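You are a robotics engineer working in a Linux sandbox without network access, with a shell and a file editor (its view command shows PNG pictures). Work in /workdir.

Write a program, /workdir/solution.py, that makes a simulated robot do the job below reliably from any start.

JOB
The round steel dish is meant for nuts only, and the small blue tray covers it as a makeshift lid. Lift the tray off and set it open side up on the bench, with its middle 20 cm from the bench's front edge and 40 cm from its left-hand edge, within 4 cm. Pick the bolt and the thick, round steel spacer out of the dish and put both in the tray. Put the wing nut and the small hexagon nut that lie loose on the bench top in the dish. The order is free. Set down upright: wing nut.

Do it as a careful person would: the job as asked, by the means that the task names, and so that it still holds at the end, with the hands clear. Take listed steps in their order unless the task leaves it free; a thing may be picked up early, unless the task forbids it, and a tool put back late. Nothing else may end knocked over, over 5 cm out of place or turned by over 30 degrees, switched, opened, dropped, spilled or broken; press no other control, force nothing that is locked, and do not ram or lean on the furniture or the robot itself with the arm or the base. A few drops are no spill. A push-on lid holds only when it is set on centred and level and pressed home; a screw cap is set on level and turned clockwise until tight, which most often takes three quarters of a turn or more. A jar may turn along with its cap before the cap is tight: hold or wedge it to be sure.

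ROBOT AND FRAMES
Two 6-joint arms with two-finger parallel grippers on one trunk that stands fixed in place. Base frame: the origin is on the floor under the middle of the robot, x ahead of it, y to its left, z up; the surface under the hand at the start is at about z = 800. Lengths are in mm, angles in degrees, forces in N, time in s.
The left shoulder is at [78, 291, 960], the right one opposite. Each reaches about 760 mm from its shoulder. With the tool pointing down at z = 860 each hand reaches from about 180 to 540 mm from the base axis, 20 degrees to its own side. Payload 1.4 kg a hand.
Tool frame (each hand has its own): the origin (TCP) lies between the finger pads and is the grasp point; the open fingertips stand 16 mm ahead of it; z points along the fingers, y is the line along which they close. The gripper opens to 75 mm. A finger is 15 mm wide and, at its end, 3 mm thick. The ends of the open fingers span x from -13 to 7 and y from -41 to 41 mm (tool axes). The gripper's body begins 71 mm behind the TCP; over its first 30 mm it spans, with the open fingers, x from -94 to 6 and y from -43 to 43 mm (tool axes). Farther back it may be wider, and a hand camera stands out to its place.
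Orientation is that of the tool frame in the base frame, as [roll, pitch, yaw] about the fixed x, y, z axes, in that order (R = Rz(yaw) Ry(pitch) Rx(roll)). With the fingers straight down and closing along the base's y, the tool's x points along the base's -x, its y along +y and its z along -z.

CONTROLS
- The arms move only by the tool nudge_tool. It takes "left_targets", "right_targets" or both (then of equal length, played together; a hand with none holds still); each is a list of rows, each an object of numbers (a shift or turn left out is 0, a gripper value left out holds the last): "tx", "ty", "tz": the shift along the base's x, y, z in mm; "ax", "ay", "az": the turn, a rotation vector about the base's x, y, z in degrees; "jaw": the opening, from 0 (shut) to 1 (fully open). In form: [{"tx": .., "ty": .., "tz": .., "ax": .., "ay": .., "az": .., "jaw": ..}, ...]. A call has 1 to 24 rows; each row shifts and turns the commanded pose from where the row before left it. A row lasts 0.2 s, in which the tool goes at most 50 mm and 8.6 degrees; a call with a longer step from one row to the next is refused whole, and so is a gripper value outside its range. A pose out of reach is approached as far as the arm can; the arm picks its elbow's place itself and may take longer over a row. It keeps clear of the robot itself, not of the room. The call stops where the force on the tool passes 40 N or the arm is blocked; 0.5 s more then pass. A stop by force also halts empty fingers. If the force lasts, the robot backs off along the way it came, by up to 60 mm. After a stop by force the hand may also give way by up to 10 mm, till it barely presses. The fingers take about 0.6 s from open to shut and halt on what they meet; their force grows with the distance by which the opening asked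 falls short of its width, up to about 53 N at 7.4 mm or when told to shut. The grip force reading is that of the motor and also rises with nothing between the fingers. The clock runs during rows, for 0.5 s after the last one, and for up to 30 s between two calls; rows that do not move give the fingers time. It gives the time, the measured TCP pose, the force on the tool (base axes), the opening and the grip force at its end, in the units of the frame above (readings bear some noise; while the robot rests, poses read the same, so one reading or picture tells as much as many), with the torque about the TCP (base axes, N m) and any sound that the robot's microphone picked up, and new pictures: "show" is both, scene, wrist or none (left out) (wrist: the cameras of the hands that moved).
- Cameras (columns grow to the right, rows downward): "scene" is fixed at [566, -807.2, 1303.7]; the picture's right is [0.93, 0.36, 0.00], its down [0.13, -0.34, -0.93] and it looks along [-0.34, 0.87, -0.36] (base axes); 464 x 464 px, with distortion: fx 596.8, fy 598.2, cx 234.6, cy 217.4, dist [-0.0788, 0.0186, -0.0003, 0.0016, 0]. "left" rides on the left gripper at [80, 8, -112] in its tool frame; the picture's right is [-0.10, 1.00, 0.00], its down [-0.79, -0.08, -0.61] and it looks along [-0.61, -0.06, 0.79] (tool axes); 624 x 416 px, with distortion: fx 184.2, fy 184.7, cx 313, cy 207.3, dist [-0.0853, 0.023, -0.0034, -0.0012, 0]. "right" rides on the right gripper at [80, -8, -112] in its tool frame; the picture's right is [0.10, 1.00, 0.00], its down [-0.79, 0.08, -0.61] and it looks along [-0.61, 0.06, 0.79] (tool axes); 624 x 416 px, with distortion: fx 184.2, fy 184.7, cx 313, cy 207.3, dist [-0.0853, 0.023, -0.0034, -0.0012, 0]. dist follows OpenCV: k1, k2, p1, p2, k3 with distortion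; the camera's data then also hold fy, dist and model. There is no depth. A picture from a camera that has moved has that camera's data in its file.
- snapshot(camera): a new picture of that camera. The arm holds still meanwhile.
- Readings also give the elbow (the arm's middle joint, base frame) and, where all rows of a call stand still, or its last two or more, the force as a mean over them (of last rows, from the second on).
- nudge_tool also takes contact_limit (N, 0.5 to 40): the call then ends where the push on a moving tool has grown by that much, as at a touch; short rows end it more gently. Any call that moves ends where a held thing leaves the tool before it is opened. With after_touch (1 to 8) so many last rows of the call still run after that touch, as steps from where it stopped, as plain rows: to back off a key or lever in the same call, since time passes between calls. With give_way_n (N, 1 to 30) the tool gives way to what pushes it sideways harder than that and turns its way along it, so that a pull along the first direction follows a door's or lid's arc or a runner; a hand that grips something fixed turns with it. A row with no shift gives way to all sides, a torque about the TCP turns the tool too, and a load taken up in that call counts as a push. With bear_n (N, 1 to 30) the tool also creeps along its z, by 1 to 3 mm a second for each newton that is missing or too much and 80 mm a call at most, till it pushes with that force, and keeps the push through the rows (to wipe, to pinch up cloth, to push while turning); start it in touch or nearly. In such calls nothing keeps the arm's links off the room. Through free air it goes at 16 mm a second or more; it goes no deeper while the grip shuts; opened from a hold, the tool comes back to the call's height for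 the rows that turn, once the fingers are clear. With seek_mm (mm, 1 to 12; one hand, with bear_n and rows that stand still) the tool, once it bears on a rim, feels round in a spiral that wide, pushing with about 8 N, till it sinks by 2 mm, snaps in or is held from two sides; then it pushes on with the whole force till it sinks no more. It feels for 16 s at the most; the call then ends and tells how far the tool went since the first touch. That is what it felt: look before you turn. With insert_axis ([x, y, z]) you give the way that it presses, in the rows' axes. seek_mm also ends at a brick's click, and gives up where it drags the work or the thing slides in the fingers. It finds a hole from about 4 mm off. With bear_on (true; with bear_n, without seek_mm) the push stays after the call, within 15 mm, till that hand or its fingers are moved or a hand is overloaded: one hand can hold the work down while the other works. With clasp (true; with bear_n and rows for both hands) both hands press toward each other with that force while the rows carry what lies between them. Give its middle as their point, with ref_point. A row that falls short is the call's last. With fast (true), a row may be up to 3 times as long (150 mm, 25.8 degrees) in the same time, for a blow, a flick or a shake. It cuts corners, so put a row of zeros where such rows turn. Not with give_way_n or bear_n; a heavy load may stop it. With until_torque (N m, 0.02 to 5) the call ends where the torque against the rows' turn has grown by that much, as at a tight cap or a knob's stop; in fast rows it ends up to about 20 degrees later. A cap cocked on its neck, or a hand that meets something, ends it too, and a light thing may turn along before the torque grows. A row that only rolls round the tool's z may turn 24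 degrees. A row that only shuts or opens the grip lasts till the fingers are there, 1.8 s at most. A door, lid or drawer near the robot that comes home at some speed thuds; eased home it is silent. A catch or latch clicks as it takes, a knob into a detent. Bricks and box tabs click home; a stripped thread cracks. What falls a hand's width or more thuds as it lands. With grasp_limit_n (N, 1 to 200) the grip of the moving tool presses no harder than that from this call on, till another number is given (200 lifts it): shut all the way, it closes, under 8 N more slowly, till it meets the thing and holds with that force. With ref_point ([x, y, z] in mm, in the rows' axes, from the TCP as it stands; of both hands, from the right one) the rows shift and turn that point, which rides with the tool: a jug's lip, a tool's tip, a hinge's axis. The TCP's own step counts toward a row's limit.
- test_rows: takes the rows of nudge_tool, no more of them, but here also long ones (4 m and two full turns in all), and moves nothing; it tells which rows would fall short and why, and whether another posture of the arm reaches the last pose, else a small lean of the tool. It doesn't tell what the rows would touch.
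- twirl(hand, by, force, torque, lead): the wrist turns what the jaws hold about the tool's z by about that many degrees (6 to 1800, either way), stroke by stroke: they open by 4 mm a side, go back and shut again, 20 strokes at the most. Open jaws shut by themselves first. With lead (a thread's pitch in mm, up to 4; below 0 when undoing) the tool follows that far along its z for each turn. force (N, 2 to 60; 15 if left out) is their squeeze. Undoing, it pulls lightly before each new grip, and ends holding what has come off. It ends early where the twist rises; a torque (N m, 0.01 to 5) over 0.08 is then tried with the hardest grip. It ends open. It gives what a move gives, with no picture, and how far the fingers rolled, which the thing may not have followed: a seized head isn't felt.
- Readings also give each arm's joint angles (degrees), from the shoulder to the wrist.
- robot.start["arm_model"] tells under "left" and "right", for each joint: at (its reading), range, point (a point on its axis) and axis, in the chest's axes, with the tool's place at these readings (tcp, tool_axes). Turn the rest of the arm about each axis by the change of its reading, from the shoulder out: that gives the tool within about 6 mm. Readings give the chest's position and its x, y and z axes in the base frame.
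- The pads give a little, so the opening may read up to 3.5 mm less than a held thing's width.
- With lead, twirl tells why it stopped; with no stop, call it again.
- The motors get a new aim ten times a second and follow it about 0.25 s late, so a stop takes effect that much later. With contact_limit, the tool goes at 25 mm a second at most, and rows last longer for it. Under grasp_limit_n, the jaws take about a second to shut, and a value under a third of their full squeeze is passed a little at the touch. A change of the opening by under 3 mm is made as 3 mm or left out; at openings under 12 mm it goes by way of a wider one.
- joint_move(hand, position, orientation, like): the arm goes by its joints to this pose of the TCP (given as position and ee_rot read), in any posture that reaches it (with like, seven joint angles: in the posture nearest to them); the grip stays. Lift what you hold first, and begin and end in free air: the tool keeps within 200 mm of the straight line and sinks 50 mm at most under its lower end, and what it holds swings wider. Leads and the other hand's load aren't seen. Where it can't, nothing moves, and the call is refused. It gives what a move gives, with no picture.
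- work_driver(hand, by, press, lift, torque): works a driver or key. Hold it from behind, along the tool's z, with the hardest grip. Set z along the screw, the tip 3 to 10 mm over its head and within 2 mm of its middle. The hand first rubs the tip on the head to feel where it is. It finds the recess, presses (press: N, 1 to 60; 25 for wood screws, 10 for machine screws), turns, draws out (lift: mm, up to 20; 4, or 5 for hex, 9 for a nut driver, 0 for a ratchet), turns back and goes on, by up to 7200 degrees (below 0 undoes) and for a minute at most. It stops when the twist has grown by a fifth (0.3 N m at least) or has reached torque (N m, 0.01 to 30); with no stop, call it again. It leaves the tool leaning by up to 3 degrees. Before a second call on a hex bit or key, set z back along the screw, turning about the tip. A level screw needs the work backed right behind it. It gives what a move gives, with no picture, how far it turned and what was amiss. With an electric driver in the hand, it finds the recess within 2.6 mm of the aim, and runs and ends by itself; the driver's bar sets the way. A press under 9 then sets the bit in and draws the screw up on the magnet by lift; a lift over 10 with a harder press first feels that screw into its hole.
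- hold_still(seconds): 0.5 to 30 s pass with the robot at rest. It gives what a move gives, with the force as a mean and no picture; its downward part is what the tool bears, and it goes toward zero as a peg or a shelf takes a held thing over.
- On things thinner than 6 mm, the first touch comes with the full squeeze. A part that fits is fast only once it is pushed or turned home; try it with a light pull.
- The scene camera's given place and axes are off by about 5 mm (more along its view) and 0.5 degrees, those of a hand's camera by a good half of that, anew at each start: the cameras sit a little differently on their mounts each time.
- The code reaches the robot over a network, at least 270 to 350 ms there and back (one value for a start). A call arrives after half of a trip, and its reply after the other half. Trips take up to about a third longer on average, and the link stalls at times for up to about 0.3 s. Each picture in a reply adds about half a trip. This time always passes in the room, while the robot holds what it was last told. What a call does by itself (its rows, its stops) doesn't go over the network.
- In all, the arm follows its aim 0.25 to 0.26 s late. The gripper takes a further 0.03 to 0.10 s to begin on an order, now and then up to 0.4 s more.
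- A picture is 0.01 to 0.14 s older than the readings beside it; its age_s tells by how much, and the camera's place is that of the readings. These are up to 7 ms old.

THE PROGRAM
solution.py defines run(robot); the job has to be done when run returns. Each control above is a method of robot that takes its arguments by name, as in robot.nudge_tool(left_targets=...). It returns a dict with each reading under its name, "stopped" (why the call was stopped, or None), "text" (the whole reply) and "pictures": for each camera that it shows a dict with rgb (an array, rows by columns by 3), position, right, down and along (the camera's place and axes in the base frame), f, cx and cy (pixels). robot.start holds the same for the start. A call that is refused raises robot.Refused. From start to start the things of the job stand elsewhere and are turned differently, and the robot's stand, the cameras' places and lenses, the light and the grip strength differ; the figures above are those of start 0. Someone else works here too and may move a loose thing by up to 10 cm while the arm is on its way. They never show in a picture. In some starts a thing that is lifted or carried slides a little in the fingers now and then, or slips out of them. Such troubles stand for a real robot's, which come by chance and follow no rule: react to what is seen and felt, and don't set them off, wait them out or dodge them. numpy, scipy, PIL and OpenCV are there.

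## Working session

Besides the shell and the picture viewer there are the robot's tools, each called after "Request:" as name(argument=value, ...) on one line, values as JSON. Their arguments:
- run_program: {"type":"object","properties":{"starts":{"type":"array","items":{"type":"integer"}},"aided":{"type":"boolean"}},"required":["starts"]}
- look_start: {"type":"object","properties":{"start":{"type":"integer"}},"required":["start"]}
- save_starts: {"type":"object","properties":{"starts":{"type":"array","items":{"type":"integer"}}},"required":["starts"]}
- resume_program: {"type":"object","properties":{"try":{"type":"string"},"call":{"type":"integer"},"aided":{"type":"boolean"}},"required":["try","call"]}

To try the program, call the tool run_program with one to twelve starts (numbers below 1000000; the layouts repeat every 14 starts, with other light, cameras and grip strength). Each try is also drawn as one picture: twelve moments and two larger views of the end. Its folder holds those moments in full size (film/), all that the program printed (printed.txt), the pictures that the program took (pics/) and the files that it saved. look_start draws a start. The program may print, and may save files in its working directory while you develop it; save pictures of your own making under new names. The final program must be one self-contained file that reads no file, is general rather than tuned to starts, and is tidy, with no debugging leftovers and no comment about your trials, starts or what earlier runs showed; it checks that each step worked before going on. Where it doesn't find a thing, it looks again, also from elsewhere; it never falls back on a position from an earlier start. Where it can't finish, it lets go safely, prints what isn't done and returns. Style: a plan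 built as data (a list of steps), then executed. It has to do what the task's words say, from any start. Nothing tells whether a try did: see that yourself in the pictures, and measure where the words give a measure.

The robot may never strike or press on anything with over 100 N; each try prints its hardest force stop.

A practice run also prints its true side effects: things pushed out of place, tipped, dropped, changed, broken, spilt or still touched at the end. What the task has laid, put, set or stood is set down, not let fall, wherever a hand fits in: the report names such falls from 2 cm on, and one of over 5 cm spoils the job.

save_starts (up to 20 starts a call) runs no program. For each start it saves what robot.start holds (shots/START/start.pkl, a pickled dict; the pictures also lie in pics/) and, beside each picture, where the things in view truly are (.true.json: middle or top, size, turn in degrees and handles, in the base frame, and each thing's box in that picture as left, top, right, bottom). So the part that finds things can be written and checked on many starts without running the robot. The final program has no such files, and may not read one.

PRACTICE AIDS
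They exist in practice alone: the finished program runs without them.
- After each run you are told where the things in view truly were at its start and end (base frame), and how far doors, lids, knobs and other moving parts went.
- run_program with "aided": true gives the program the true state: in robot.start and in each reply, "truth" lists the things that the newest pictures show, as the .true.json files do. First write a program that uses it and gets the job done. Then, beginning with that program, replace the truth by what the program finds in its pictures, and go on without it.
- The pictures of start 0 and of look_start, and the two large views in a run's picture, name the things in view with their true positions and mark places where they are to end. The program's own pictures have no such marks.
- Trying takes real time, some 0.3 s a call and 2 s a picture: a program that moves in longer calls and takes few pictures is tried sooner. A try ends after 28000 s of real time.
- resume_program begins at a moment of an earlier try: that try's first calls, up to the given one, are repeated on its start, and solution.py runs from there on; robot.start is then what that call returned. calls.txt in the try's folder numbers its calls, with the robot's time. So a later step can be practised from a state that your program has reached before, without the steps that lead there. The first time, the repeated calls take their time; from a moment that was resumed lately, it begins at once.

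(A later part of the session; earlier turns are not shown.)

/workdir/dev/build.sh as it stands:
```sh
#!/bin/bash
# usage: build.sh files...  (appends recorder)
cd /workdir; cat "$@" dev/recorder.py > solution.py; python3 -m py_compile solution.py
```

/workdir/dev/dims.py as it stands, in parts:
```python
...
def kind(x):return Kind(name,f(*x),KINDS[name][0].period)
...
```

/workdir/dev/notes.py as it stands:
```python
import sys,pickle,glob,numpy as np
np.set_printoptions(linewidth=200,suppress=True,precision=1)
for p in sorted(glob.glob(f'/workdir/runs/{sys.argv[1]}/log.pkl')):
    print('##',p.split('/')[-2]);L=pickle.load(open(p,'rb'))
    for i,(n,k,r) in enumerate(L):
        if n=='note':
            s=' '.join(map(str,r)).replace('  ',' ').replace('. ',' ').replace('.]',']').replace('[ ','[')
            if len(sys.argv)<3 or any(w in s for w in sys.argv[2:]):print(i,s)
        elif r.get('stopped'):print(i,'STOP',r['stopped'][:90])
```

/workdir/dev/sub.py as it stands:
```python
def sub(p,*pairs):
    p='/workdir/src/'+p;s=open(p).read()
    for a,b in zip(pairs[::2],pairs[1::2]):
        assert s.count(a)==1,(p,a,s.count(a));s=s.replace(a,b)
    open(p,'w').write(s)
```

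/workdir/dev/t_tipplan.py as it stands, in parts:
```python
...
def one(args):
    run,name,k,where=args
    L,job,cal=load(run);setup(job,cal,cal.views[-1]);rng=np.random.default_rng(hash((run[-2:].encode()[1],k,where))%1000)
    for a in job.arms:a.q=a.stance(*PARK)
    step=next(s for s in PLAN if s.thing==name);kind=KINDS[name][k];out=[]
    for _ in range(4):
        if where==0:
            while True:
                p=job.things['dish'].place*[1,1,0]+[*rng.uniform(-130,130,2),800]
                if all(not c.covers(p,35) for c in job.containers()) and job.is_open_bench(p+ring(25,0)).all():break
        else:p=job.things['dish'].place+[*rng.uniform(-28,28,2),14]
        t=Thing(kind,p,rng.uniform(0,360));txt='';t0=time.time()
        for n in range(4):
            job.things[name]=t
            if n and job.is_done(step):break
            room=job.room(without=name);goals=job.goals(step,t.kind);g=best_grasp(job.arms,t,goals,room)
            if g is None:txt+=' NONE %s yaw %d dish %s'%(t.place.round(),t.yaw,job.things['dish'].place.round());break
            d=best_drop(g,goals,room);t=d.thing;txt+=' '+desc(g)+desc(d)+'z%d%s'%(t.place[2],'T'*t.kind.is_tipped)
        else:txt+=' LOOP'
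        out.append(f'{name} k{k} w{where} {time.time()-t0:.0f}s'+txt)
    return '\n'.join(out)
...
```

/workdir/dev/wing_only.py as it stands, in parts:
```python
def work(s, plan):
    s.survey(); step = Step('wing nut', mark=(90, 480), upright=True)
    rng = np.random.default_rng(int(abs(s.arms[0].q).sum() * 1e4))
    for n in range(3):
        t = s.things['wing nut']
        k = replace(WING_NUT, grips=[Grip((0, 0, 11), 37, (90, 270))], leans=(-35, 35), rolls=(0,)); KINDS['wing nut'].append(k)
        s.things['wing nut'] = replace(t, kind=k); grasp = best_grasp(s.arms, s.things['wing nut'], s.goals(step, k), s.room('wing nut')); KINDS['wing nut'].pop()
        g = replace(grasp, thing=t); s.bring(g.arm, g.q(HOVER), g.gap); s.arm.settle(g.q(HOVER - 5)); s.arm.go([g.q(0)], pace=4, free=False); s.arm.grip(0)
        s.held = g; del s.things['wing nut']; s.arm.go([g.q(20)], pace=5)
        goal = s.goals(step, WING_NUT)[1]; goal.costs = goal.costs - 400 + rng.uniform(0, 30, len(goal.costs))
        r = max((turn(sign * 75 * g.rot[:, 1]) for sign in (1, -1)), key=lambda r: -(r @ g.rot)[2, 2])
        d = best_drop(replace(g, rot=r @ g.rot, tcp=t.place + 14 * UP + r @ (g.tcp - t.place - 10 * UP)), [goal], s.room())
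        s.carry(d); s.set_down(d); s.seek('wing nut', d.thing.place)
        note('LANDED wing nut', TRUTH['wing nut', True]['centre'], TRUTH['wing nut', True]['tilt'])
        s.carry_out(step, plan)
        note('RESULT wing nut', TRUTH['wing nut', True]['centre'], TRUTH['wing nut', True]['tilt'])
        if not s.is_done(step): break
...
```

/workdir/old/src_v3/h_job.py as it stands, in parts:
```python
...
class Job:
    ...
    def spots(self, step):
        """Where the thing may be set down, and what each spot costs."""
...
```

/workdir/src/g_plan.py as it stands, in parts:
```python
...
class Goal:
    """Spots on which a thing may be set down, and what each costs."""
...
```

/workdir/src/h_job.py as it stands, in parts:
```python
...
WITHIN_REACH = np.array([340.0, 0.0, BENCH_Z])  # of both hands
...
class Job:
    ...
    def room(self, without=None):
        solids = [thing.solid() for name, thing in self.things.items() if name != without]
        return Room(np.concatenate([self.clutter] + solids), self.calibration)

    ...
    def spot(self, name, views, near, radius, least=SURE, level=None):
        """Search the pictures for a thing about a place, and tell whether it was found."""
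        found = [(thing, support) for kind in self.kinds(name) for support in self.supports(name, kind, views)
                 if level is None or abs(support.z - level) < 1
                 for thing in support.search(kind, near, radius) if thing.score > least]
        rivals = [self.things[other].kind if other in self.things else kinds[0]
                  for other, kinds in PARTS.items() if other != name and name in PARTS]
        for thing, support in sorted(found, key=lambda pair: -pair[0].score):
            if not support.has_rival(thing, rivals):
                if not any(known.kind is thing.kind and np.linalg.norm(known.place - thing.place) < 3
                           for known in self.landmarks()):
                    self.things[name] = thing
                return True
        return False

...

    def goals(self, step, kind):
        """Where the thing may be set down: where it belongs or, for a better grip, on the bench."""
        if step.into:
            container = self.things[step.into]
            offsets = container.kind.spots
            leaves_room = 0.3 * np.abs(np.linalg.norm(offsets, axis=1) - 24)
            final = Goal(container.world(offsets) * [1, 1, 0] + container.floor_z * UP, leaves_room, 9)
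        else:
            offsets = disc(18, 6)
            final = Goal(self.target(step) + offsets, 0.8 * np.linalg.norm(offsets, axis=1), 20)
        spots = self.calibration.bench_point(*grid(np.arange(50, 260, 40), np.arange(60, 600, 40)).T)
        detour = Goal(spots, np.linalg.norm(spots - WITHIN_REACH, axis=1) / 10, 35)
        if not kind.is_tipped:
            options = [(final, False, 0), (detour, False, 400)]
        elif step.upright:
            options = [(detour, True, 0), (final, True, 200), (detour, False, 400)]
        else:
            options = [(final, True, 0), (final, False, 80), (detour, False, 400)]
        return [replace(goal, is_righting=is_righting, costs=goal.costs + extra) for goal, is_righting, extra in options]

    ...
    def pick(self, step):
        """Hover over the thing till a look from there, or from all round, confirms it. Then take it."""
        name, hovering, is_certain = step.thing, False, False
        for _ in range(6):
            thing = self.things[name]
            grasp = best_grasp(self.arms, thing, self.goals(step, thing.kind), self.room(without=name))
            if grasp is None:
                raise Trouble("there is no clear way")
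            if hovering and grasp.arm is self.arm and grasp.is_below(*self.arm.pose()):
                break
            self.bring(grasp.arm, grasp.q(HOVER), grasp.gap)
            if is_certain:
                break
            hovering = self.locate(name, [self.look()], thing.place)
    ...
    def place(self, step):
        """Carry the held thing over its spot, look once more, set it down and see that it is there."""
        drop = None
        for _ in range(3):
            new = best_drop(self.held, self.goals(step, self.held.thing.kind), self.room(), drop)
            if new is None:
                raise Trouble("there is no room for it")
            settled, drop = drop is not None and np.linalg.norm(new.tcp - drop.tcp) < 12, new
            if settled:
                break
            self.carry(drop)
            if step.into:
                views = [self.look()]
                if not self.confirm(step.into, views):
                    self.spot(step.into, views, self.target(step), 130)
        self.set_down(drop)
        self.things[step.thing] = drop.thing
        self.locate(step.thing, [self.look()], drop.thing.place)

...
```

```bash
cd /workdir/dev && export OMP_NUM_THREADS=1 OPENBLAS_NUM_THREADS=1 && python3 - <<'EOF'
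from sub import sub
sub('../src/h_job.py',
'''    def goals(self, step, kind):
        """Where the thing may be set down: where it belongs or, for a better grip, on the bench."""''',
'''    def goals(self, step, thing):
        """Where the thing may be set down: where it belongs or, for a better grip, elsewhere on the bench."""''',
'''        detour = Goal(spots, np.linalg.norm(spots - WITHIN_REACH, axis=1) / 10, 35)
        if not kind.is_tipped:''',
'''        spots = spots[np.linalg.norm(spots - thing.place, axis=1) > 30]
        detour = Goal(spots, np.linalg.norm(spots - WITHIN_REACH, axis=1) / 10, 90)
        if not thing.kind.is_tipped:''',
"self.goals(step, thing.kind), self.room(without=name)", "self.goals(step, thing), self.room(without=name)",
"self.goals(step, self.held.thing.kind)", "self.goals(step, self.held.thing)",
'''        for thing, support in sorted(found, key=lambda pair: -pair[0].score):
''',
'''        tipped_as = self.things[name].kind if name in self.things and self.things[name].kind.is_tipped else None
        for thing, support in sorted(found, key=lambda pair: -pair[0].score - 0.15 * (pair[0].kind is tipped_as)):
''')
EOF
sed -i 's/goals=job.goals(step,t.kind)/goals=job.goals(step,t)/' t_tipplan.py
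sed -i "s/s.goals(step, k)/s.goals(step, s.things['wing nut'])/; s/s.goals(step, WING_NUT)/s.goals(step, t)/" wing_only.py
grep -n "goals(" *.py ../src/*.py | cut -c1-160; time python3 t_tipplan.py | cut -c1-220
```

```text
t_tipplan.py:21:            room=job.room(without=name);goals=job.goals(step,t);g=best_grasp(job.arms,t,goals,room)
wing_only.py:9:        s.things['wing nut'] = replace(t, kind=k); grasp = best_grasp(s.arms, s.things['wing nut'], s.goals(step, s.things['wing nut']), s.room('
wing_only.py:12:        goal = s.goals(step, t)[1]; goal.costs = goal.costs - 400 + rng.uniform(0, 30, len(goal.costs))
../src/h_job.py:208:    def goals(self, step, thing):
../src/h_job.py:246:            grasp = best_grasp(self.arms, thing, self.goals(step, thing), self.room(without=name))
../src/h_job.py:292:            new = best_drop(self.held, self.goals(step, self.held.thing), self.room(), drop)
wing nut k1 w0 1s [l y -72 l 40 r  7 c 52][l y-132 l 40 r  7 c413]z800T [l y-132 l-10 r  0 c 16][l y -82 l 40 r  0 c 21]z800 [l y -82 l -0 r  0 c  7][l y-142 l -0 r  0 c  8]z814
wing nut k1 w0 1s [l y -90 l -0 r 14 c 44][l y -90 l 40 r 14 c 37]z800 [l y -90 l -0 r  0 c  7][l y-140 l -0 r  0 c  8]z814
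wing nut k1 w0 1s [r y  62 l 10 r-14 c 46][r y  92 l 40 r-14 c 51]z800 [l y -88 l -0 r  0 c  7][l y-138 l -0 r  0 c 10]z814
wing nut k1 w0 0s NONE [644.  80. 800.] yaw 39 dish [519.  19. 800.]
wing nut k1 w1 1s [l y  18 l -0 r -7 c 23][l y-102 l 40 r -7 c 51]z800 [r y  78 l -0 r  0 c  7][r y 108 l -0 r  0 c  2]z814
wing nut k1 w1 1s [r y 104 l 30 r  0 c 31][r y  84 l-20 r  0 c 22]z800 [r y  84 l -0 r  0 c  7][r y 114 l -0 r  0 c  2]z814
wing nut k1 w1 1s [l y -63 l 40 r  0 c 36][l y -63 l-10 r  0 c 15]z800 [l y -63 l -0 r  0 c  6][l y-103 l -0 r  0 c  3]z814
wing nut k1 w1 1s [l y  55 l 10 r  0 c 17][l y  75 l-40 r  0 c 27]z800 [r y  75 l -0 r  0 c  7][r y 115 l -0 r  0 c  3]z814
wing nut k2 w0 1s [r y  52 l 40 r  0 c 37][r y -88 l-40 r -0 c 45]z800 [r y   2 l -0 r  0 c  5][r y -48 l -0 r  0 c  3]z814
wing nut k2 w0 1s [l y -55 l 40 r  0 c 38][l y  65 l-40 r  0 c 48]z800 [l y -25 l -0 r  0 c  5][l y   5 l -0 r  0 c  2]z814
wing nut k2 w0 1s [r y   2 l 30 r  0 c 54][r y 112 l 30 r  0 c424]z800T [l y -68 l 40 r -0 c 36][l y  62 l-40 r -0 c 49]z800 [l y -28 l -0 r  0 c  5][l y  12 l -0 r  0 c  3]z814
wing nut k2 w0 0s NONE [555.  27. 800.] yaw 228 dish [456.  20. 800.]
wing nut k2 w1 1s [l y  -1 l 10 r  0 c 15][l y  39 l 10 r  0 c413]z800T [l y-141 l 40 r  0 c 63][l y  69 l-40 r -0 c 40]z800 [l y -21 l -0 r  0 c  6][l y  59 l -0 r  0 c  5]z814
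wing nut k2 w1 1s [l y  55 l 10 r  0 c 27][l y  35 l 10 r  0 c410]z800T [l y  35 l-30 r -0 c 93][l y-115 l 40 r  0 c 58]z800 [l y -25 l -0 r  0 c  6][l y  65 l -0 r  0 c  5]z814
wing nut k2 w1 1s [r y  40 l 30 r  0 c 83][r y -70 l-40 r -0 c 77]z800 [r y  20 l -0 r  0 c  5][r y -60 l -0 r  0 c  6]z814
wing nut k2 w1 1s [l y -84 l 40 r  0 c 39][l y  76 l-40 r  0 c 39]z800 [l y -14 l -0 r  0 c  6][l y  66 l -0 r  0 c  5]z814
wing nut k3 w0 1s [r y 132 l-10 r  0 c 21][r y 142 l 12 r  0 c  6]z800T [l y -38 l 30 r -0 c 29][l y  72 l-40 r  0 c 56]z800 [l y -18 l -0 r  0 c  7][l y  52 l -0 r  0 c  5]z814
wing nut k3 w0 0s NONE [632.  74. 800.] yaw 11 dish [511.  65. 800.]
wing nut k3 w0 1s [l y   0 l -0 r  0 c 13][l y-130 l 22 r  0 c 18]z800T [l y-130 l-40 r  0 c 42][l y-120 l 40 r  0 c 29]z800 [l y -30 l -0 r  0 c  6][l y-110 l -0 r  0 c  5]z814
wing nut k3 w0 0s NONE [603. 106. 800.] yaw 273 dish [511.  65. 800.]
wing nut k3 w1 1s [l y -58 l 30 r  0 c 30][l y-138 l  8 r -0 c  7]z800T [l y-138 l 40 r  0 c 43][l y-128 l-40 r  0 c 30]z800 [l y -38 l -0 r  0 c  6][l y-138 l -0 r  0 c 13]z814
wing nut k3 w1 1s [r y  28 l 40 r -0 c 97][r y  75 l 37 r-28 c 25]z800T [r y -32 l -0 r  0 c  9][r y -42 l -0 r  0 c402]z800T [r y 138 l 40 r  0 c 40][r y 138 l-40 r -0 c 30]z800 [l y  48 l -0 r  0 c  9][l y  88 l -0 r  
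wing nut k3 w1 1s [l y -70 l 20 r  0 c 23][l y-140 l -2 r  0 c  7]z800T [l y-140 l 30 r  0 c 33][l y-130 l-40 r -0 c 50]z800 [l y -40 l 15 r -0 c 16][l y -30 l 15 r  0 c  2]z814
wing nut k3 w1 1s [l y -58 l 30 r  0 c 89][l y -60 l 28 r 25 c 26]z800T [l y-138 l 30 r  0 c 32][l y-128 l-40 r  0 c 51]z800 [l y -38 l -0 r  0 c  6][l y-138 l -0 r  0 c 13]z814
spacer k1 w0 0s [r y -74 l-30 r -0 c 37][r y -44 l 40 r -0 c 42]z803
spacer k1 w0 0s [l y  57 l-30 r -0 c 30][l y -23 l 40 r  0 c 45]z803
spacer k1 w0 0s [l y -98 l 20 r  0 c 23][l y -48 l 20 r  0 c 83]z803T
spacer k1 w0 0s [l y  54 l-30 r -0 c 30][l y  -6 l 40 r  0 c 44]z803
spacer k1 w1 0s [r y  -2 l 30 r -0 c 29][r y -92 l-40 r  0 c 45]z803
spacer k1 w1 0s [r y  -8 l 30 r -0 c 36][r y -88 l-40 r  0 c 45]z803
spacer k1 w1 0s [r y  43 l 30 r  0 c 28][r y -87 l-40 r  0 c 48]z803
spacer k1 w1 0s [r y 108 l 30 r -0 c 30][r y -92 l-40 r  0 c 50]z803
hexagon nut k1 w0 0s [l y -72 l 40 r  7 c 58][l y-122 l-25 r  7 c 54]z814
hexagon nut k1 w0 0s [l y -90 l 40 r  0 c 39][l y-140 l-25 r  0 c 53]z814
hexagon nut k1 w0 0s [r y  62 l 40 r  0 c 37][r y -78 l-25 r  0 c 58]z814
hexagon nut k1 w0 0s [l y -51 l 40 r  7 c 53][l y -31 l 40 r  7 c 82]z814T
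hexagon nut k1 w1 1s [r y  18 l 40 r -0 c 37][r y -52 l-25 r  0 c 54]z814
hexagon nut k1 w1 0s [r y -76 l-20 r -0 c 26][r y -46 l 45 r  0 c 55]z814
hexagon nut k1 w1 0s [l y -63 l 40 r  0 c 36][l y-133 l-25 r  0 c 54]z814
hexagon nut k1 w1 0s [l y-125 l-20 r  0 c 28][l y-115 l 45 r  0 c 54]z814
real	0m16.847s
user	0m30.163s
sys	0m0.720s
```

```bash
cd /workdir && dev/build.sh src/*.py && cat dev/stats.py
```

```text
import sys,pickle,glob,re,numpy as np
np.set_printoptions(linewidth=200,suppress=True,precision=2)
S={};P={}
for pat in sys.argv[1:]:
  for p in sorted(glob.glob(f'/workdir/runs/{pat}/log.pkl')):
    run=p.split('/')[-2]
    for i,(n,k,r) in enumerate(pickle.load(open(p,'rb'))):
        if n!='note':continue
        if r[0]=='pick':P.setdefault(r[1],[]).append((r[-2],float(r[-1][5:]),run));continue
        m=re.match(r'spot (.*) n(\d+) r(\d+) ([\d.]+) k\d \[(.*?)\] (\S+)(?: err \[(.*?)\] (\S+))?',r[0])
        if m:S.setdefault((m[1],min(int(m[2]),3),round(float(m[5].split()[2]))),[]).append((float(m[4]),np.hypot(*map(float,m[7].split()[:2])) if m[7] else 0,abs(float(m[8] or 0)),run[9:]+':%d'%i))
for k,v in sorted(S.items()):
    a=np.array([x[:3] for x in v]);print(k,len(v),'score',np.percentile(a[:,0],[0,10,50]),v[a[:,0].argmin()][3],'err',np.percentile(a[:,1],[50,90,100]),v[a[:,1].argmax()][3],'yaw',a[:,2].max())
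for k,v in P.items():print(k,'gap',min(x[0] for x in v),max(x[0] for x in v),'cost',max(v,key=lambda x:x[1])[1:])
```

Request:
run_program(starts=[84,85,86,87,88,89,90,91,92,93], aided=true)

```text
start 84: the program ran to its end; ended at 886 s after 291 calls; force stops 0; side effects: none; picture: runs/021_start84/film.png
truly, at the start (base frame, mm): fuse tray middle [353.0, 70.0, 850.0], turned -90.0 degrees; workbench top top [450.0, 10.0, 800.0], turned -90.0 degrees; bolt middle [353.0, 90.0, 823.0], turned -90.0 degrees; fuse tray top [353.0, 70.0, 845.0], turned -90.0 degrees; wing nut middle [227.0, 158.0, 810.0], turned 104.0 degrees; nut dish top [353.0, 70.0, 814.0], turned -90.0 degrees; nut middle [403.0, 175.0, 804.0], turned 29.0 degrees; steel parts dish middle [353.0, 70.0, 821.0], turned -90.0 degrees; insulating tape middle [453.0, 240.0, 809.0], turned -90.0 degrees; flat screwdriver middle [518.0, 60.0, 815.0], turned -94.0 degrees; cross screwdriver middle [573.0, 50.0, 815.0], turned -82.0 degrees; sponge middle [500.0, -300.0, 816.0]
truly, at the end (base frame, mm): fuse tray middle [423.0, -95.0, 808.0], turned -149.0 degrees; workbench top top [450.0, 10.0, 800.0], turned -90.0 degrees; bolt middle [404.0, -106.0, 813.0], turned -129.0 degrees; fuse tray top [423.0, -95.0, 803.0], turned -149.0 degrees; steel spacer middle [451.0, -78.0, 811.0], turned -109.0 degrees; wing nut middle [227.0, 158.0, 810.0], turned 104.0 degrees; nut dish top [353.0, 70.0, 814.0], turned -90.0 degrees; nut middle [330.0, 71.0, 818.0], turned 30.0 degrees; mains lead plug middle [533.0, -400.0, 825.0], turned -90.0 degrees; sponge middle [500.0, -300.0, 816.0]; insulating tape middle [453.0, 240.0, 809.0], turned -90.0 degrees; bench socket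 knob middle [570.0, -475.0, 832.0], turned to 45.0 degrees (shut -45.0, open 45.0); mains lead connector middle [478.0, -706.0, 810.0], turned 0.0 degrees; steel parts dish middle [353.0, 70.0, 821.0], turned -90.0 degrees; fuse test button middle [698.0, -450.0, 876.0], slid to -0.0 (shut 0.0, open 4.0); heater dial middle [704.0, -290.0, 878.0], turned to 0.0 degrees (shut 0.0, open 270.0)
truly, parts that move: third spare breaker switch turns from 0 (shut) to 76 (open) degrees: -0 at the start, -0 to -0 on the way, -0 at the end; second spare breaker switch turns from 0 (shut) to 76 (open) degrees: -0 at the start, -0 to -0 on the way, -0 at the end; bench socket knob turns from -45 (shut) to 45 (open) degrees: 45 at the start, 45 to 45 on the way, 45 at the end; fuse test button slides from 0 (shut) to 4 (open) mm: -0 at the start, -0 to -0 on the way, -0 at the end; fan start button slides from 0 (shut) to 4 (open) mm: -0 at the start, -0 to -0 on the way, -0 at the end; top middle parts cabinet drawer slides from 0 (shut) to 125 (open) mm: 0 at the start, 0 to 0 on the way, 0 at the end; bottom middle parts cabinet drawer slides from 0 (shut) to 125 (open) mm: 0 at the start, 0 to 0 on the way, 0 at the end; fan stop button slides from 0 (shut) to 4 (open) mm: -0 at the start, -0 to -0 on the way, -0 at the end
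Moving the wing nut into the dish: there is no clear way
Moving the wing nut into the dish: the wing nut is not in sight
Moving the wing nut into the dish: the wing nut is not in sight
Moving the wing nut into the dish: the wing nut is not in sight
Not done: the wing nut into the dish

start 85: the program ran to its end; ended at 314 s after 148 calls; force stops 0; side effects: none; picture: runs/021_start85/film.png
truly, at the start (base frame, mm): fuse tray middle [418.0, -30.0, 850.0], turned -90.0 degrees; workbench top top [550.0, -90.0, 800.0], turned -90.0 degrees; bolt middle [418.0, -10.0, 823.0], turned -90.0 degrees; fuse tray top [418.0, -30.0, 845.0], turned -90.0 degrees; steel spacer middle [418.0, -60.0, 821.0], turned -90.0 degrees; wing nut middle [408.0, 139.0, 810.0], turned -83.0 degrees; nut dish top [418.0, -30.0, 814.0], turned -90.0 degrees; nut middle [478.0, 79.0, 804.0], turned -19.0 degrees; steel parts dish middle [418.0, -30.0, 821.0], turned -90.0 degrees; insulating tape middle [518.0, 140.0, 809.0], turned -90.0 degrees; flat screwdriver middle [583.0, -40.0, 815.0], turned -94.0 degrees; cross screwdriver middle [638.0, -50.0, 815.0], turned -82.0 degrees; sponge middle [600.0, -400.0, 816.0]
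truly, at the end (base frame, mm): fuse tray middle [487.0, -194.0, 808.0], turned -140.0 degrees; workbench top top [550.0, -90.0, 800.0], turned -90.0 degrees; bolt middle [473.0, -203.0, 813.0], turned -124.0 degrees; fuse tray top [487.0, -194.0, 803.0], turned -140.0 degrees; steel spacer middle [515.0, -169.0, 811.0], turned -121.0 degrees; wing nut middle [423.0, -8.0, 824.0], turned -121.0 degrees; nut dish top [418.0, -30.0, 814.0], turned -90.0 degrees; nut middle [396.0, -28.0, 818.0], turned -16.0 degrees; sponge middle [600.0, -400.0, 816.0]; mains lead plug middle [633.0, -500.0, 825.0], turned -90.0 degrees; insulating tape middle [518.0, 140.0, 809.0], turned -90.0 degrees; bench socket knob middle [670.0, -575.0, 832.0], turned to 45.0 degrees (shut -45.0, open 45.0); steel parts dish middle [418.0, -30.0, 821.0], turned -90.0 degrees
truly, parts that move: bench socket knob turns from -45 (shut) to 45 (open) degrees: 45 at the start, 45 to 45 on the way, 45 at the end; fourth spare breaker switch turns from 0 (shut) to 76 (open) degrees: -0 at the start, -0 to -0 on the way, -0 at the end; fan start button slides from 0 (shut) to 4 (open) mm: -0 at the start, -0 to -0 on the way, -0 at the end; fan stop button slides from 0 (shut) to 4 (open) mm: -0 at the start, -0 to -0 on the way, -0 at the end; heater dial turns from 0 (shut) to 270 (open) degrees: 0 at the start, 0 to 0 on the way, 0 at the end
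Moving the bolt into the tray: stopped in row 8 (right hand): the held thing left the tool; the commanded pose is now the measured one
All done.

start 86: the program ran to its end; ended at 282 s after 139 calls; force stops 0; side effects: none; picture: runs/021_start86/film.png
truly, at the start (base frame, mm): fuse tray middle [424.0, 20.0, 850.0], turned -90.0 degrees; workbench top top [500.0, -40.0, 800.0], turned -90.0 degrees; bolt middle [424.0, 40.0, 823.0], turned -90.0 degrees; fuse tray top [424.0, 20.0, 845.0], turned -90.0 degrees; steel spacer middle [424.0, -10.0, 821.0], turned -90.0 degrees; wing nut middle [316.0, 159.0, 810.0], turned 37.0 degrees; nut dish top [424.0, 20.0, 814.0], turned -90.0 degrees; nut middle [368.0, 199.0, 804.0], turned 146.0 degrees; steel parts dish middle [424.0, 20.0, 821.0], turned -90.0 degrees; insulating tape middle [524.0, 190.0, 809.0], turned -90.0 degrees; flat screwdriver middle [589.0, 10.0, 815.0], turned -94.0 degrees; sponge middle [550.0, -350.0, 816.0]; cross screwdriver middle [644.0, 0.0, 815.0], turned -82.0 degrees
truly, at the end (base frame, mm): fuse tray middle [436.0, -143.0, 808.0], turned -89.0 degrees; workbench top top [500.0, -40.0, 800.0], turned -90.0 degrees; bolt middle [439.0, -167.0, 813.0], turned -69.0 degrees; fuse tray top [436.0, -143.0, 803.0], turned -89.0 degrees; steel spacer middle [438.0, -112.0, 811.0], turned -90.0 degrees; wing nut middle [434.0, -4.0, 824.0], turned 36.0 degrees; nut dish top [424.0, 20.0, 814.0], turned -90.0 degrees; nut middle [400.0, 22.0, 818.0], turned 143.0 degrees; sponge middle [550.0, -350.0, 816.0]; mains lead plug middle [583.0, -450.0, 825.0], turned -90.0 degrees; insulating tape middle [524.0, 190.0, 809.0], turned -90.0 degrees;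 bench socket knob middle [620.0, -525.0, 832.0], turned to 45.0 degrees (shut -45.0, open 45.0); spare breaker middle [719.0, 420.0, 1065.0], turned -90.0 degrees; steel parts dish middle [424.0, 20.0, 821.0], turned -90.0 degrees; mains lead connector middle [528.0, -756.0, 810.0], turned 0.0 degrees
truly, parts that move: third spare breaker switch turns from 0 (shut) to 76 (open) degrees: -0 at the start, -0 to -0 on the way, -0 at the end; bench socket knob turns from -45 (shut) to 45 (open) degrees: 45 at the start, 45 to 45 on the way, 45 at the end; second spare breaker switch turns from 0 (shut) to 76 (open) degrees: -0 at the start, -0 to -0 on the way, -0 at the end; fan start button slides from 0 (shut) to 4 (open) mm: -0 at the start, -0 to -0 on the way, -0 at the end; fan stop button slides from 0 (shut) to 4 (open) mm: -0 at the start, -0 to -0 on the way, -0 at the end; heater dial turns from 0 (shut) to 270 (open) degrees: 0 at the start, 0 to 0 on the way, 0 at the end; fourth spare breaker switch turns from 0 (shut) to 76 (open) degrees: -0 at the start, -0 to -0 on the way, -0 at the end
All done.

start 87: the program ran to its end; ended at 294 s after 140 calls; force stops 0; side effects: none; picture: runs/021_start87/film.png
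truly, at the start (base frame, mm): fuse tray middle [434.0, 20.0, 850.0], turned -90.0 degrees; workbench top top [550.0, -40.0, 800.0], turned -90.0 degrees; bolt middle [434.0, 40.0, 823.0], turned -90.0 degrees; fuse tray top [434.0, 20.0, 845.0], turned -90.0 degrees; wing nut middle [354.0, 183.0, 810.0], turned 170.0 degrees; nut dish top [434.0, 20.0, 814.0], turned -90.0 degrees; nut middle [368.0, 124.0, 804.0], turned -126.0 degrees; steel parts dish middle [434.0, 20.0, 821.0], turned -90.0 degrees; insulating tape middle [534.0, 190.0, 809.0], turned -90.0 degrees; flat screwdriver middle [599.0, 10.0, 815.0], turned -94.0 degrees; sponge middle [600.0, -350.0, 816.0]; cross screwdriver middle [654.0, 0.0, 815.0], turned -82.0 degrees
truly, at the end (base frame, mm): fuse tray middle [489.0, -140.0, 808.0], turned -90.0 degrees; workbench top top [550.0, -40.0, 800.0], turned -90.0 degrees; bolt middle [488.0, -159.0, 813.0], turned -70.0 degrees; fuse tray top [489.0, -140.0, 803.0], turned -90.0 degrees; steel spacer middle [488.0, -110.0, 811.0], turned -96.0 degrees; wing nut middle [433.0, 44.0, 824.0], turned -172.0 degrees; nut dish top [434.0, 20.0, 814.0], turned -90.0 degrees; nut middle [411.0, 20.0, 818.0], turned -120.0 degrees; sponge middle [600.0, -350.0, 816.0]; insulating tape middle [534.0, 190.0, 809.0], turned -90.0 degrees; mains lead plug middle [633.0, -450.0, 825.0], turned -90.0 degrees; bench socket knob middle [670.0, -525.0, 832.0], turned to 45.0 degrees (shut -45.0, open 45.0)
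truly, parts that move: bench socket knob turns from -45 (shut) to 45 (open) degrees: 45 at the start, 45 to 45 on the way, 45 at the end; fan start button slides from 0 (shut) to 4 (open) mm: -0 at the start, -0 to -0 on the way, -0 at the end; fan stop button slides from 0 (shut) to 4 (open) mm: -0 at the start, -0 to -0 on the way, -0 at the end; heater dial turns from 0 (shut) to 270 (open) degrees: 0 at the start, 0 to 0 on the way, 0 at the end
All done.

start 88: the program ran to its end; ended at 262 s after 129 calls; force stops 0; side effects: none; picture: runs/021_start88/film.png
truly, at the start (base frame, mm): fuse tray middle [373.0, 20.0, 850.0], turned -90.0 degrees; workbench top top [450.0, -40.0, 800.0], turned -90.0 degrees; fuse tray top [373.0, 20.0, 845.0], turned -90.0 degrees; steel spacer middle [373.0, -10.0, 821.0], turned -90.0 degrees; wing nut middle [227.0, 156.0, 810.0], turned -154.0 degrees; nut dish top [373.0, 20.0, 814.0], turned -90.0 degrees; nut middle [255.0, 200.0, 804.0], turned -24.0 degrees; steel parts dish middle [373.0, 20.0, 821.0], turned -90.0 degrees; insulating tape middle [473.0, 190.0, 809.0], turned -90.0 degrees; flat screwdriver middle [538.0, 10.0, 815.0], turned -94.0 degrees; sponge middle [500.0, -350.0, 816.0]; cross screwdriver middle [593.0, 0.0, 815.0], turned -82.0 degrees
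truly, at the end (base frame, mm): fuse tray middle [390.0, -139.0, 808.0], turned -89.0 degrees; workbench top top [450.0, -40.0, 800.0], turned -90.0 degrees; bolt middle [391.0, -158.0, 813.0], turned -69.0 degrees; fuse tray top [390.0, -139.0, 803.0], turned -89.0 degrees; steel spacer middle [391.0, -109.0, 811.0], turned -100.0 degrees; wing nut middle [372.0, 44.0, 824.0], turned -155.0 degrees; nut dish top [373.0, 20.0, 814.0], turned -90.0 degrees; nut middle [351.0, 20.0, 818.0], turned -23.0 degrees; sponge middle [500.0, -350.0, 816.0]; mains lead plug middle [533.0, -450.0, 825.0], turned -90.0 degrees; insulating tape middle [473.0, 190.0, 809.0], turned -90.0 degrees; bench socket knob middle [570.0, -525.0, 832.0], turned to 45.0 degrees (shut -45.0, open 45.0); spare breaker middle [668.0, 420.0, 1065.0], turned -90.0 degrees; spare breaker middle [668.0, 480.0, 1065.0], turned -90.0 degrees; spare breaker middle [668.0, 540.0, 1065.0], turned -90.0 degrees; spare breaker middle [668.0, 600.0, 1065.0], turned -90.0 degrees
truly, parts that move: third spare breaker switch turns from 0 (shut) to 76 (open) degrees: -0 at the start, -0 to -0 on the way, -0 at the end; second spare breaker switch turns from 0 (shut) to 76 (open) degrees: -0 at the start, -0 to -0 on the way, -0 at the end; bench socket knob turns from -45 (shut) to 45 (open) degrees: 45 at the start, 45 to 45 on the way, 45 at the end; fuse test button slides from 0 (shut) to 4 (open) mm: -0 at the start, -0 to -0 on the way, -0 at the end; top left parts cabinet drawer slides from 0 (shut) to 125 (open) mm: 0 at the start, 0 to 0 on the way, 0 at the end; fan start button slides from 0 (shut) to 4 (open) mm: -0 at the start, -0 to -0 on the way, -0 at the end; fan stop button slides from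 0 (shut) to 4 (open) mm: -0 at the start, -0 to -0 on the way, -0 at the end; heater dial turns from 0 (shut) to 270 (open) degrees: 0 at the start, 0 to 0 on the way, 0 at the end
All done.

start 89: the program ran to its end; ended at 305 s after 143 calls; force stops 0; side effects: none; picture: runs/021_start89/film.png
truly, at the start (base frame, mm): fuse tray middle [512.0, 20.0, 850.0], turned -90.0 degrees; workbench top top [500.0, -40.0, 800.0], turned -90.0 degrees; fuse tray top [512.0, 20.0, 845.0], turned -90.0 degrees; wing nut middle [432.0, 167.0, 810.0], turned -31.0 degrees; nut dish top [512.0, 20.0, 814.0], turned -90.0 degrees; nut middle [493.0, 187.0, 804.0], turned -149.0 degrees; steel parts dish middle [512.0, 20.0, 821.0], turned -90.0 degrees; insulating tape middle [612.0, 190.0, 809.0], turned -90.0 degrees; sponge middle [550.0, -350.0, 816.0]; flat screwdriver middle [677.0, 10.0, 815.0], turned -94.0 degrees
truly, at the end (base frame, mm): fuse tray middle [437.0, -140.0, 808.0], turned -89.0 degrees; workbench top top [500.0, -40.0, 800.0], turned -90.0 degrees; bolt middle [441.0, -123.0, 813.0], turned -80.0 degrees; fuse tray top [437.0, -140.0, 803.0], turned -89.0 degrees; steel spacer middle [438.0, -172.0, 811.0], turned -110.0 degrees; wing nut middle [512.0, 44.0, 824.0], turned 69.0 degrees; nut dish top [512.0, 20.0, 814.0], turned -90.0 degrees; nut middle [480.0, 29.0, 818.0], turned -106.0 degrees; sponge middle [550.0, -350.0, 816.0]; mains lead plug middle [583.0, -450.0, 825.0], turned -90.0 degrees; bench socket knob middle [620.0, -525.0, 832.0], turned to 45.0 degrees (shut -45.0, open 45.0); spare breaker middle [719.0, 420.0, 1065.0], turned -90.0 degrees; insulating tape middle [612.0, 190.0, 809.0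], turned -90.0 degrees; spare breaker middle [719.0, 540.0, 1065.0], turned -90.0 degrees
truly, parts that move: third spare breaker switch turns from 0 (shut) to 76 (open) degrees: -0 at the start, -0 to -0 on the way, -0 at the end; second spare breaker switch turns from 0 (shut) to 76 (open) degrees: -0 at the start, -0 to -0 on the way, -0 at the end; bench socket knob turns from -45 (shut) to 45 (open) degrees: 45 at the start, 45 to 45 on the way, 45 at the end; fourth spare breaker switch turns from 0 (shut) to 76 (open) degrees: -0 at the start, -0 to -0 on the way, -0 at the end; fan start button slides from 0 (shut) to 4 (open) mm: -0 at the start, -0 to -0 on the way, -0 at the end; top left parts cabinet drawer slides from 0 (shut) to 125 (open) mm: 0 at the start, 0 to 0 on the way, 0 at the end; fan stop button slides from 0 (shut) to 4 (open) mm: -0 at the start, -0 to -0 on the way, -0 at the end; heater dial turns from 0 (shut) to 270 (open) degrees: 0 at the start, 0 to 0 on the way, 0 at the end
All done.

start 90: the program ran to its end; ended at 290 s after 140 calls; force stops 0; side effects: none; picture: runs/021_start90/film.png
truly, at the start (base frame, mm): fuse tray middle [371.0, 70.0, 850.0], turned -90.0 degrees; workbench top top [450.0, 10.0, 800.0], turned -90.0 degrees; fuse tray top [371.0, 70.0, 845.0], turned -90.0 degrees; wing nut middle [262.0, 103.0, 810.0], turned -23.0 degrees; nut dish top [371.0, 70.0, 814.0], turned -90.0 degrees; nut middle [473.0, 125.0, 804.0], turned 106.0 degrees; steel parts dish middle [371.0, 70.0, 821.0], turned -90.0 degrees; insulating tape middle [471.0, 240.0, 809.0], turned -90.0 degrees; flat screwdriver middle [536.0, 60.0, 815.0], turned -94.0 degrees; cross screwdriver middle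 [591.0, 50.0, 815.0], turned -82.0 degrees; sponge middle [500.0, -300.0, 816.0]; mains lead plug middle [533.0, -400.0, 825.0], turned -90.0 degrees
truly, at the end (base frame, mm): fuse tray middle [392.0, -92.0, 808.0], turned -131.0 degrees; workbench top top [450.0, 10.0, 800.0], turned -90.0 degrees; bolt middle [406.0, -74.0, 813.0], turned -160.0 degrees; fuse tray top [392.0, -92.0, 803.0], turned -131.0 degrees; steel spacer middle [378.0, -111.0, 811.0], turned -69.0 degrees; wing nut middle [373.0, 47.0, 824.0], turned -22.0 degrees; nut dish top [371.0, 70.0, 814.0], turned -90.0 degrees; nut middle [348.0, 70.0, 818.0], turned 109.0 degrees; mains lead plug middle [533.0, -400.0, 825.0], turned -90.0 degrees; sponge middle [500.0, -300.0, 816.0]; insulating tape middle [471.0, 240.0, 809.0], turned -90.0 degrees; bench socket knob middle [570.0, -475.0, 832.0], turned to 45.0 degrees (shut -45.0, open 45.0); mains lead connector middle [478.0, -706.0, 810.0], turned 0.0 degrees; steel parts dish middle [371.0, 70.0, 821.0], turned -90.0 degrees; fuse test button middle [698.0, -450.0, 876.0], slid to -0.0 (shut 0.0, open 4.0); heater dial middle [704.0, -290.0, 878.0], turned to 0.0 degrees (shut 0.0, open 270.0)
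truly, parts that move: third spare breaker switch turns from 0 (shut) to 76 (open) degrees: -0 at the start, -0 to -0 on the way, -0 at the end; second spare breaker switch turns from 0 (shut) to 76 (open) degrees: -0 at the start, -0 to -0 on the way, -0 at the end; bench socket knob turns from -45 (shut) to 45 (open) degrees: 45 at the start, 45 to 45 on the way, 45 at the end; fuse test button slides from 0 (shut) to 4 (open) mm: -0 at the start, -0 to -0 on the way, -0 at the end; heater dial turns from 0 (shut) to 270 (open) degrees: 0 at the start, 0 to 0 on the way, 0 at the end; fan start button slides from 0 (shut) to 4 (open) mm: -0 at the start, -0 to -0 on the way, -0 at the end; top middle parts cabinet drawer slides from 0 (shut) to 125 (open) mm: 0 at the start, 0 to 0 on the way, 0 at the end; bottom middle parts cabinet drawer slides from 0 (shut) to 125 (open) mm: 0 at the start, 0 to 0 on the way, 0 at the end
All done.

start 91: the program ran to its end; ended at 271 s after 135 calls; force stops 0; side effects: none; picture: runs/021_start91/film.png
truly, at the start (base frame, mm): fuse tray middle [403.0, 20.0, 850.0], turned -90.0 degrees; workbench top top [550.0, -40.0, 800.0], turned -90.0 degrees; bolt middle [403.0, 40.0, 823.0], turned -90.0 degrees; fuse tray top [403.0, 20.0, 845.0], turned -90.0 degrees; steel spacer middle [403.0, -10.0, 821.0], turned -90.0 degrees; wing nut middle [418.0, 199.0, 810.0], turned 177.0 degrees; nut dish top [403.0, 20.0, 814.0], turned -90.0 degrees; nut middle [387.0, 166.0, 804.0], turned -84.0 degrees; steel parts dish middle [403.0, 20.0, 821.0], turned -90.0 degrees; insulating tape middle [503.0, 190.0, 809.0], turned -90.0 degrees; flat screwdriver middle [568.0, 10.0, 815.0], turned -94.0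 degrees; cross screwdriver middle [623.0, 0.0, 815.0], turned -82.0 degrees
truly, at the end (base frame, mm): fuse tray middle [482.0, -140.0, 808.0], turned -89.0 degrees; workbench top top [550.0, -40.0, 800.0], turned -90.0 degrees; bolt middle [478.0, -157.0, 813.0], turned -89.0 degrees; fuse tray top [482.0, -140.0, 803.0], turned -89.0 degrees; steel spacer middle [484.0, -108.0, 811.0], turned -99.0 degrees; wing nut middle [405.0, -6.0, 824.0], turned 179.0 degrees; nut dish top [403.0, 20.0, 814.0], turned -90.0 degrees; nut middle [380.0, 18.0, 818.0], turned -83.0 degrees; insulating tape middle [503.0, 190.0, 809.0], turned -90.0 degrees; sponge middle [600.0, -350.0, 816.0]; mains lead plug middle [633.0, -450.0, 825.0], turned -90.0 degrees; bench socket knob middle [670.0, -525.0, 832.0], turned to 45.0 degrees (shut -45.0, open 45.0); steel parts dish middle [403.0, 20.0, 821.0], turned -90.0 degrees
truly, parts that move: bench socket knob turns from -45 (shut) to 45 (open) degrees: 45 at the start, 45 to 45 on the way, 45 at the end; fan start button slides from 0 (shut) to 4 (open) mm: -0 at the start, -0 to -0 on the way, -0 at the end; fan stop button slides from 0 (shut) to 4 (open) mm: -0 at the start, -0 to -0 on the way, -0 at the end; heater dial turns from 0 (shut) to 270 (open) degrees: 0 at the start, 0 to 0 on the way, 0 at the end
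All done.

start 92: the program ran to its end; ended at 318 s after 146 calls; force stops 0; side effects: none; picture: runs/021_start92/film.png
truly, at the start (base frame, mm): fuse tray middle [519.0, 20.0, 850.0], turned -90.0 degrees; workbench top top [500.0, -40.0, 800.0], turned -90.0 degrees; fuse tray top [519.0, 20.0, 845.0], turned -90.0 degrees; steel spacer middle [519.0, -10.0, 821.0], turned -90.0 degrees; wing nut middle [377.0, 76.0, 810.0], turned 73.0 degrees; nut dish top [519.0, 20.0, 814.0], turned -90.0 degrees; nut middle [433.0, 211.0, 804.0], turned 78.0 degrees; steel parts dish middle [519.0, 20.0, 821.0], turned -90.0 degrees; insulating tape middle [619.0, 190.0, 809.0], turned -90.0 degrees; sponge middle [550.0, -350.0, 816.0]; flat screwdriver middle [684.0, 10.0, 815.0], turned -94.0 degrees
truly, at the end (base frame, mm): fuse tray middle [440.0, -140.0, 808.0], turned -89.0 degrees; workbench top top [500.0, -40.0, 800.0], turned -90.0 degrees; bolt middle [446.0, -121.0, 813.0], turned -78.0 degrees; fuse tray top [440.0, -140.0, 803.0], turned -89.0 degrees; steel spacer middle [435.0, -163.0, 811.0], turned -138.0 degrees; wing nut middle [497.0, 4.0, 824.0], turned 121.0 degrees; nut dish top [519.0, 20.0, 814.0], turned -90.0 degrees; nut middle [497.0, 38.0, 818.0], turned 79.0 degrees; sponge middle [550.0, -350.0, 816.0]; mains lead plug middle [583.0, -450.0, 825.0], turned -90.0 degrees; bench socket knob middle [620.0, -525.0, 832.0], turned to 45.0 degrees (shut -45.0, open 45.0); spare breaker middle [719.0, 420.0, 1065.0], turned -90.0 degrees; spare breaker middle [719.0, 480.0, 1065.0], turned -90.0 degrees; insulating tape middle [619.0, 190.0, 809.0], turned -90.0 degrees; spare breaker middle [719.0, 540.0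, 1065.0], turned -90.0 degrees
truly, parts that move: third spare breaker switch turns from 0 (shut) to 76 (open) degrees: -0 at the start, -0 to -0 on the way, -0 at the end; second spare breaker switch turns from 0 (shut) to 76 (open) degrees: -0 at the start, -0 to -0 on the way, -0 at the end; bench socket knob turns from -45 (shut) to 45 (open) degrees: 45 at the start, 45 to 45 on the way, 45 at the end; fourth spare breaker switch turns from 0 (shut) to 76 (open) degrees: -0 at the start, -0 to -0 on the way, -0 at the end; fan start button slides from 0 (shut) to 4 (open) mm: -0 at the start, -0 to -0 on the way, -0 at the end; top left parts cabinet drawer slides from 0 (shut) to 125 (open) mm: 0 at the start, 0 to 0 on the way, 0 at the end; fan stop button slides from 0 (shut) to 4 (open) mm: -0 at the start, -0 to -0 on the way, -0 at the end; heater dial turns from 0 (shut) to 270 (open) degrees: 0 at the start, 0 to 0 on the way, 0 at the end
All done.

start 93: the program ran to its end; ended at 298 s after 151 calls; force stops 0; side effects: none; picture: runs/021_start93/film.png
truly, at the start (base frame, mm): fuse tray middle [460.0, 5.0, 850.0], turned -90.0 degrees; workbench top top [500.0, -90.0, 800.0], turned -90.0 degrees; fuse tray top [460.0, 5.0, 845.0], turned -90.0 degrees; wing nut middle [294.0, 110.0, 810.0], turned -82.0 degrees; nut dish top [460.0, 5.0, 814.0], turned -90.0 degrees; nut middle [505.0, 112.0, 804.0], turned -112.0 degrees; steel parts dish middle [460.0, 5.0, 821.0], turned -90.0 degrees; insulating tape middle [560.0, 175.0, 809.0], turned -90.0 degrees; sponge middle [550.0, -400.0, 816.0]; flat screwdriver middle [625.0, -5.0, 815.0], turned -94.0 degrees; cross screwdriver middle [680.0, -15.0, 815.0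], turned -82.0 degrees
truly, at the end (base frame, mm): fuse tray middle [439.0, -189.0, 808.0], turned -89.0 degrees; workbench top top [500.0, -90.0, 800.0], turned -90.0 degrees; bolt middle [438.0, -213.0, 813.0], turned -69.0 degrees; fuse tray top [439.0, -189.0, 803.0], turned -89.0 degrees; steel spacer middle [437.0, -158.0, 811.0], turned -104.0 degrees; wing nut middle [434.0, 6.0, 824.0], turned -111.0 degrees; nut dish top [460.0, 5.0, 814.0], turned -90.0 degrees; nut middle [461.0, 32.0, 818.0], turned -111.0 degrees; sponge middle [550.0, -400.0, 816.0]; mains lead plug middle [583.0, -500.0, 825.0], turned -90.0 degrees; bench socket knob middle [620.0, -575.0, 832.0], turned to 45.0 degrees (shut -45.0, open 45.0); insulating tape middle [560.0, 175.0, 809.0], turned -90.0 degrees
truly, parts that move: third spare breaker switch turns from 0 (shut) to 76 (open) degrees: -0 at the start, -0 to -0 on the way, -0 at the end; fourth spare breaker switch turns from 0 (shut) to 76 (open) degrees: -0 at the start, -0 to -0 on the way, -0 at the end; second spare breaker switch turns from 0 (shut) to 76 (open) degrees: -0 at the start, -0 to -0 on the way, -0 at the end; bench socket knob turns from -45 (shut) to 45 (open) degrees: 45 at the start, 45 to 45 on the way, 45 at the end; first spare breaker switch turns from 0 (shut) to 76 (open) degrees: -0 at the start, -0 to -0 on the way, -0 at the end; fan start button slides from 0 (shut) to 4 (open) mm: -0 at the start, -0 to -0 on the way, -0 at the end; fan stop button slides from 0 (shut) to 4 (open) mm: -0 at the start, -0 to -0 on the way, -0 at the end; heater dial turns from 0 (shut) to 270 (open) degrees: 0 at the start, 0 to 0 on the way, 0 at the end
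Moving the spacer into the tray: stopped in row 6 (right hand): the held thing left the tool; the commanded pose is now the measured one
All done.
```

```bash
cd /workdir/dev && python3 notes.py '021_start84' | cut -c1-150 | head -50
```

```text
## 021_start84
41 spot tray n12 r450 1.23 k0 [351 71 842] 90 err [-45.4 -4.7  0 ] 0 tilt 0 1.8s
42 spot wing nut n12 r450 NOT near [465  7 800] 3.8s
43 spot hexagon nut n12 r450 1.13 k0 [403 172 800] 35 err [-41  -0.2  0 ] 6 tilt 0 1.6s
46 spot tray n1 r18 1.23 k0 [352 71 842] 90 err [-39.4  1  0 ] 0 tilt 0 0.1s
52 pick tray right [90 -0 0] k0 [0 33.5 6 ] open 23 gap 1.9 cost 3
54 down tray [30 -0 0] k0 [426 -97 800] gap 1.9 cost 8
60 spot tray n1 r18 0.99 k0 [424 -98 800] 30 err [-38.9  1  0 ] -0 tilt 0 0.1s
65 spot dish n2 r18 1.35 k0 [353 71 800] 0 err [-37.3  0.3  0 ] 0 tilt 0 0.1s
66 spot bolt n2 r130 1.17 k0 [353 91 814] 90 err [-36.8  0.3  0 ] 1 tilt 0 3.6s
67 spot spacer n2 r130 1.05 k0 [352 41 814] 0 err [-37.1  0.6  0 ] 0 tilt 0 0.7s
70 spot bolt n1 r18 0.99 k0 [353 91 814] 92 err [-36.8 -0  0 ] 2 tilt 0 0.3s
76 pick bolt right [92 10 0] k0 [3 0 1.5] open 30 gap 8.4 cost 8
79 spot tray n1 r18 0.99 k0 [426 -98 800] 30 err [-36.7 -0.9  0 ] -0 tilt 0 0.1s
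80 down bolt [52 10 -0] k0 [405 -110 804] gap 8.4 cost 5
87 spot bolt n1 r18 0.89 k0 [409 -108 804] 53 err [-35.6 -1.5 -0.5] 3 tilt 0 0.6s
90 spot spacer n1 r18 0.80 k0 [352 40 814] 0 err [-38.1 -1.8  0 ] 0 tilt 0 0.3s
96 pick spacer right [75 5 0] k0 [0 0 2] open 42 gap 20.6 cost 5
99 spot tray n1 r18 0.99 k0 [426 -98 800] 30 err [-37.2 -1.3  0 ] -0 tilt 0 0.1s
100 down spacer [55 5 0] k0 [452 -83 804] gap 20.6 cost 16
106 spot spacer n1 r18 0.86 k0 [453 -81 804] 0 err [-34.6 -3.8 -0.5] 0 tilt 0 0.4s
110 spot hexagon nut n1 r18 1.06 k0 [404 176 800] 29 err [-38.1  0.2  0 ] 0 tilt 0 0.3s
119 pick hexagon nut left [29 -0 0] k0 [0 0 0.5] open 36 gap 15.4 cost 1
122 spot dish n1 r18 0.96 k0 [354 70 800] 0 err [-37.3 -1.5  0 ] 0 tilt 0 0.0s
123 down hexagon nut [29 -0 0] k0 [330 70 814] gap 15.4 cost 0
129 spot hexagon nut n1 r18 1.10 k0 [331 73 814] 33 err [-36.3 -0.4  0 ] 4 tilt 0 0.3s
134 spot dish n2 r18 1.54 k0 [354 70 800] 0 err [-37.5 -0.5  0 ] 0 tilt 0 0.1s
135 spot tray n2 r18 0.99 k0 [423 -98 800] 31 err [-35.5 -2.7  0 ] 0 tilt 0 0.0s
136 spot wing nut n2 r170 NOT near [354 70 800] 8.9s
143 spot dish n3 r18 NOT near [354 70 800] 0.0s
144 spot tray n3 r18 0.99 k0 [423 -97 800] 31 err [-35.9 -1.9  0 ] 0 tilt 0 0.2s
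145 spot wing nut n3 r170 NOT near [424 -98 800] 10.8s
150 spot dish n2 r18 1.41 k0 [354 70 800] 0 err [-38.1 -1.4  0 ] 0 tilt 0 0.1s
151 spot tray n2 r18 NOT near [423 -97 800] 0.0s
152 spot wing nut n2 r170 NOT near [330 213 800] 8.4s
157 spot dish n2 r18 1.54 k0 [354 71 800] 0 err [-37.2 -0.4  0 ] 0 tilt 0 0.1s
158 spot tray n2 r18 0.99 k0 [423 -97 800] 31 err [-36.1 -2  0 ] 1 tilt 0 0.0s
159 spot wing nut n2 r170 NOT near [327 13 800] 10.8s
164 spot dish n2 r18 NOT near [354 71 800] 0.0s
165 spot tray n2 r18 0.99 k0 [423 -97 800] 31 err [-36  -1.7  0 ] 1 tilt 0 0.1s
166 spot wing nut n2 r170 0.72 k3 [427 -89 804] 296 err [160.4 -250.3  3.5] 12 tilt 0 7.8s
171 spot dish n2 r18 0.72 k0 [356 71 800] 0 err [-34.3 -0.3  0 ] 0 tilt 0 0.1s
172 spot tray n2 r18 NOT near [422 -96 800] 0.0s
173 spot wing nut n2 r170 NOT near [500 211 800] 6.1s
178 spot dish n2 r18 NOT near [356 71 800] 0.0s
179 spot tray n2 r18 0.99 k0 [422 -96 800] 31 err [-36  -1.3  0 ] 1 tilt 0 0.1s
180 spot wing nut n2 r170 NOT near [497 11 800] 7.3s
186 spot dish n2 r18 NOT near [356 71 800] 0.0s
187 spot tray n2 r18 0.99 k0 [422 -96 800] 31 err [-35.9 -1.2  0 ] 1 tilt 0 0.1s
188 spot wing nut n2 r170 NOT near [494 -189 800] 6.5s
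```

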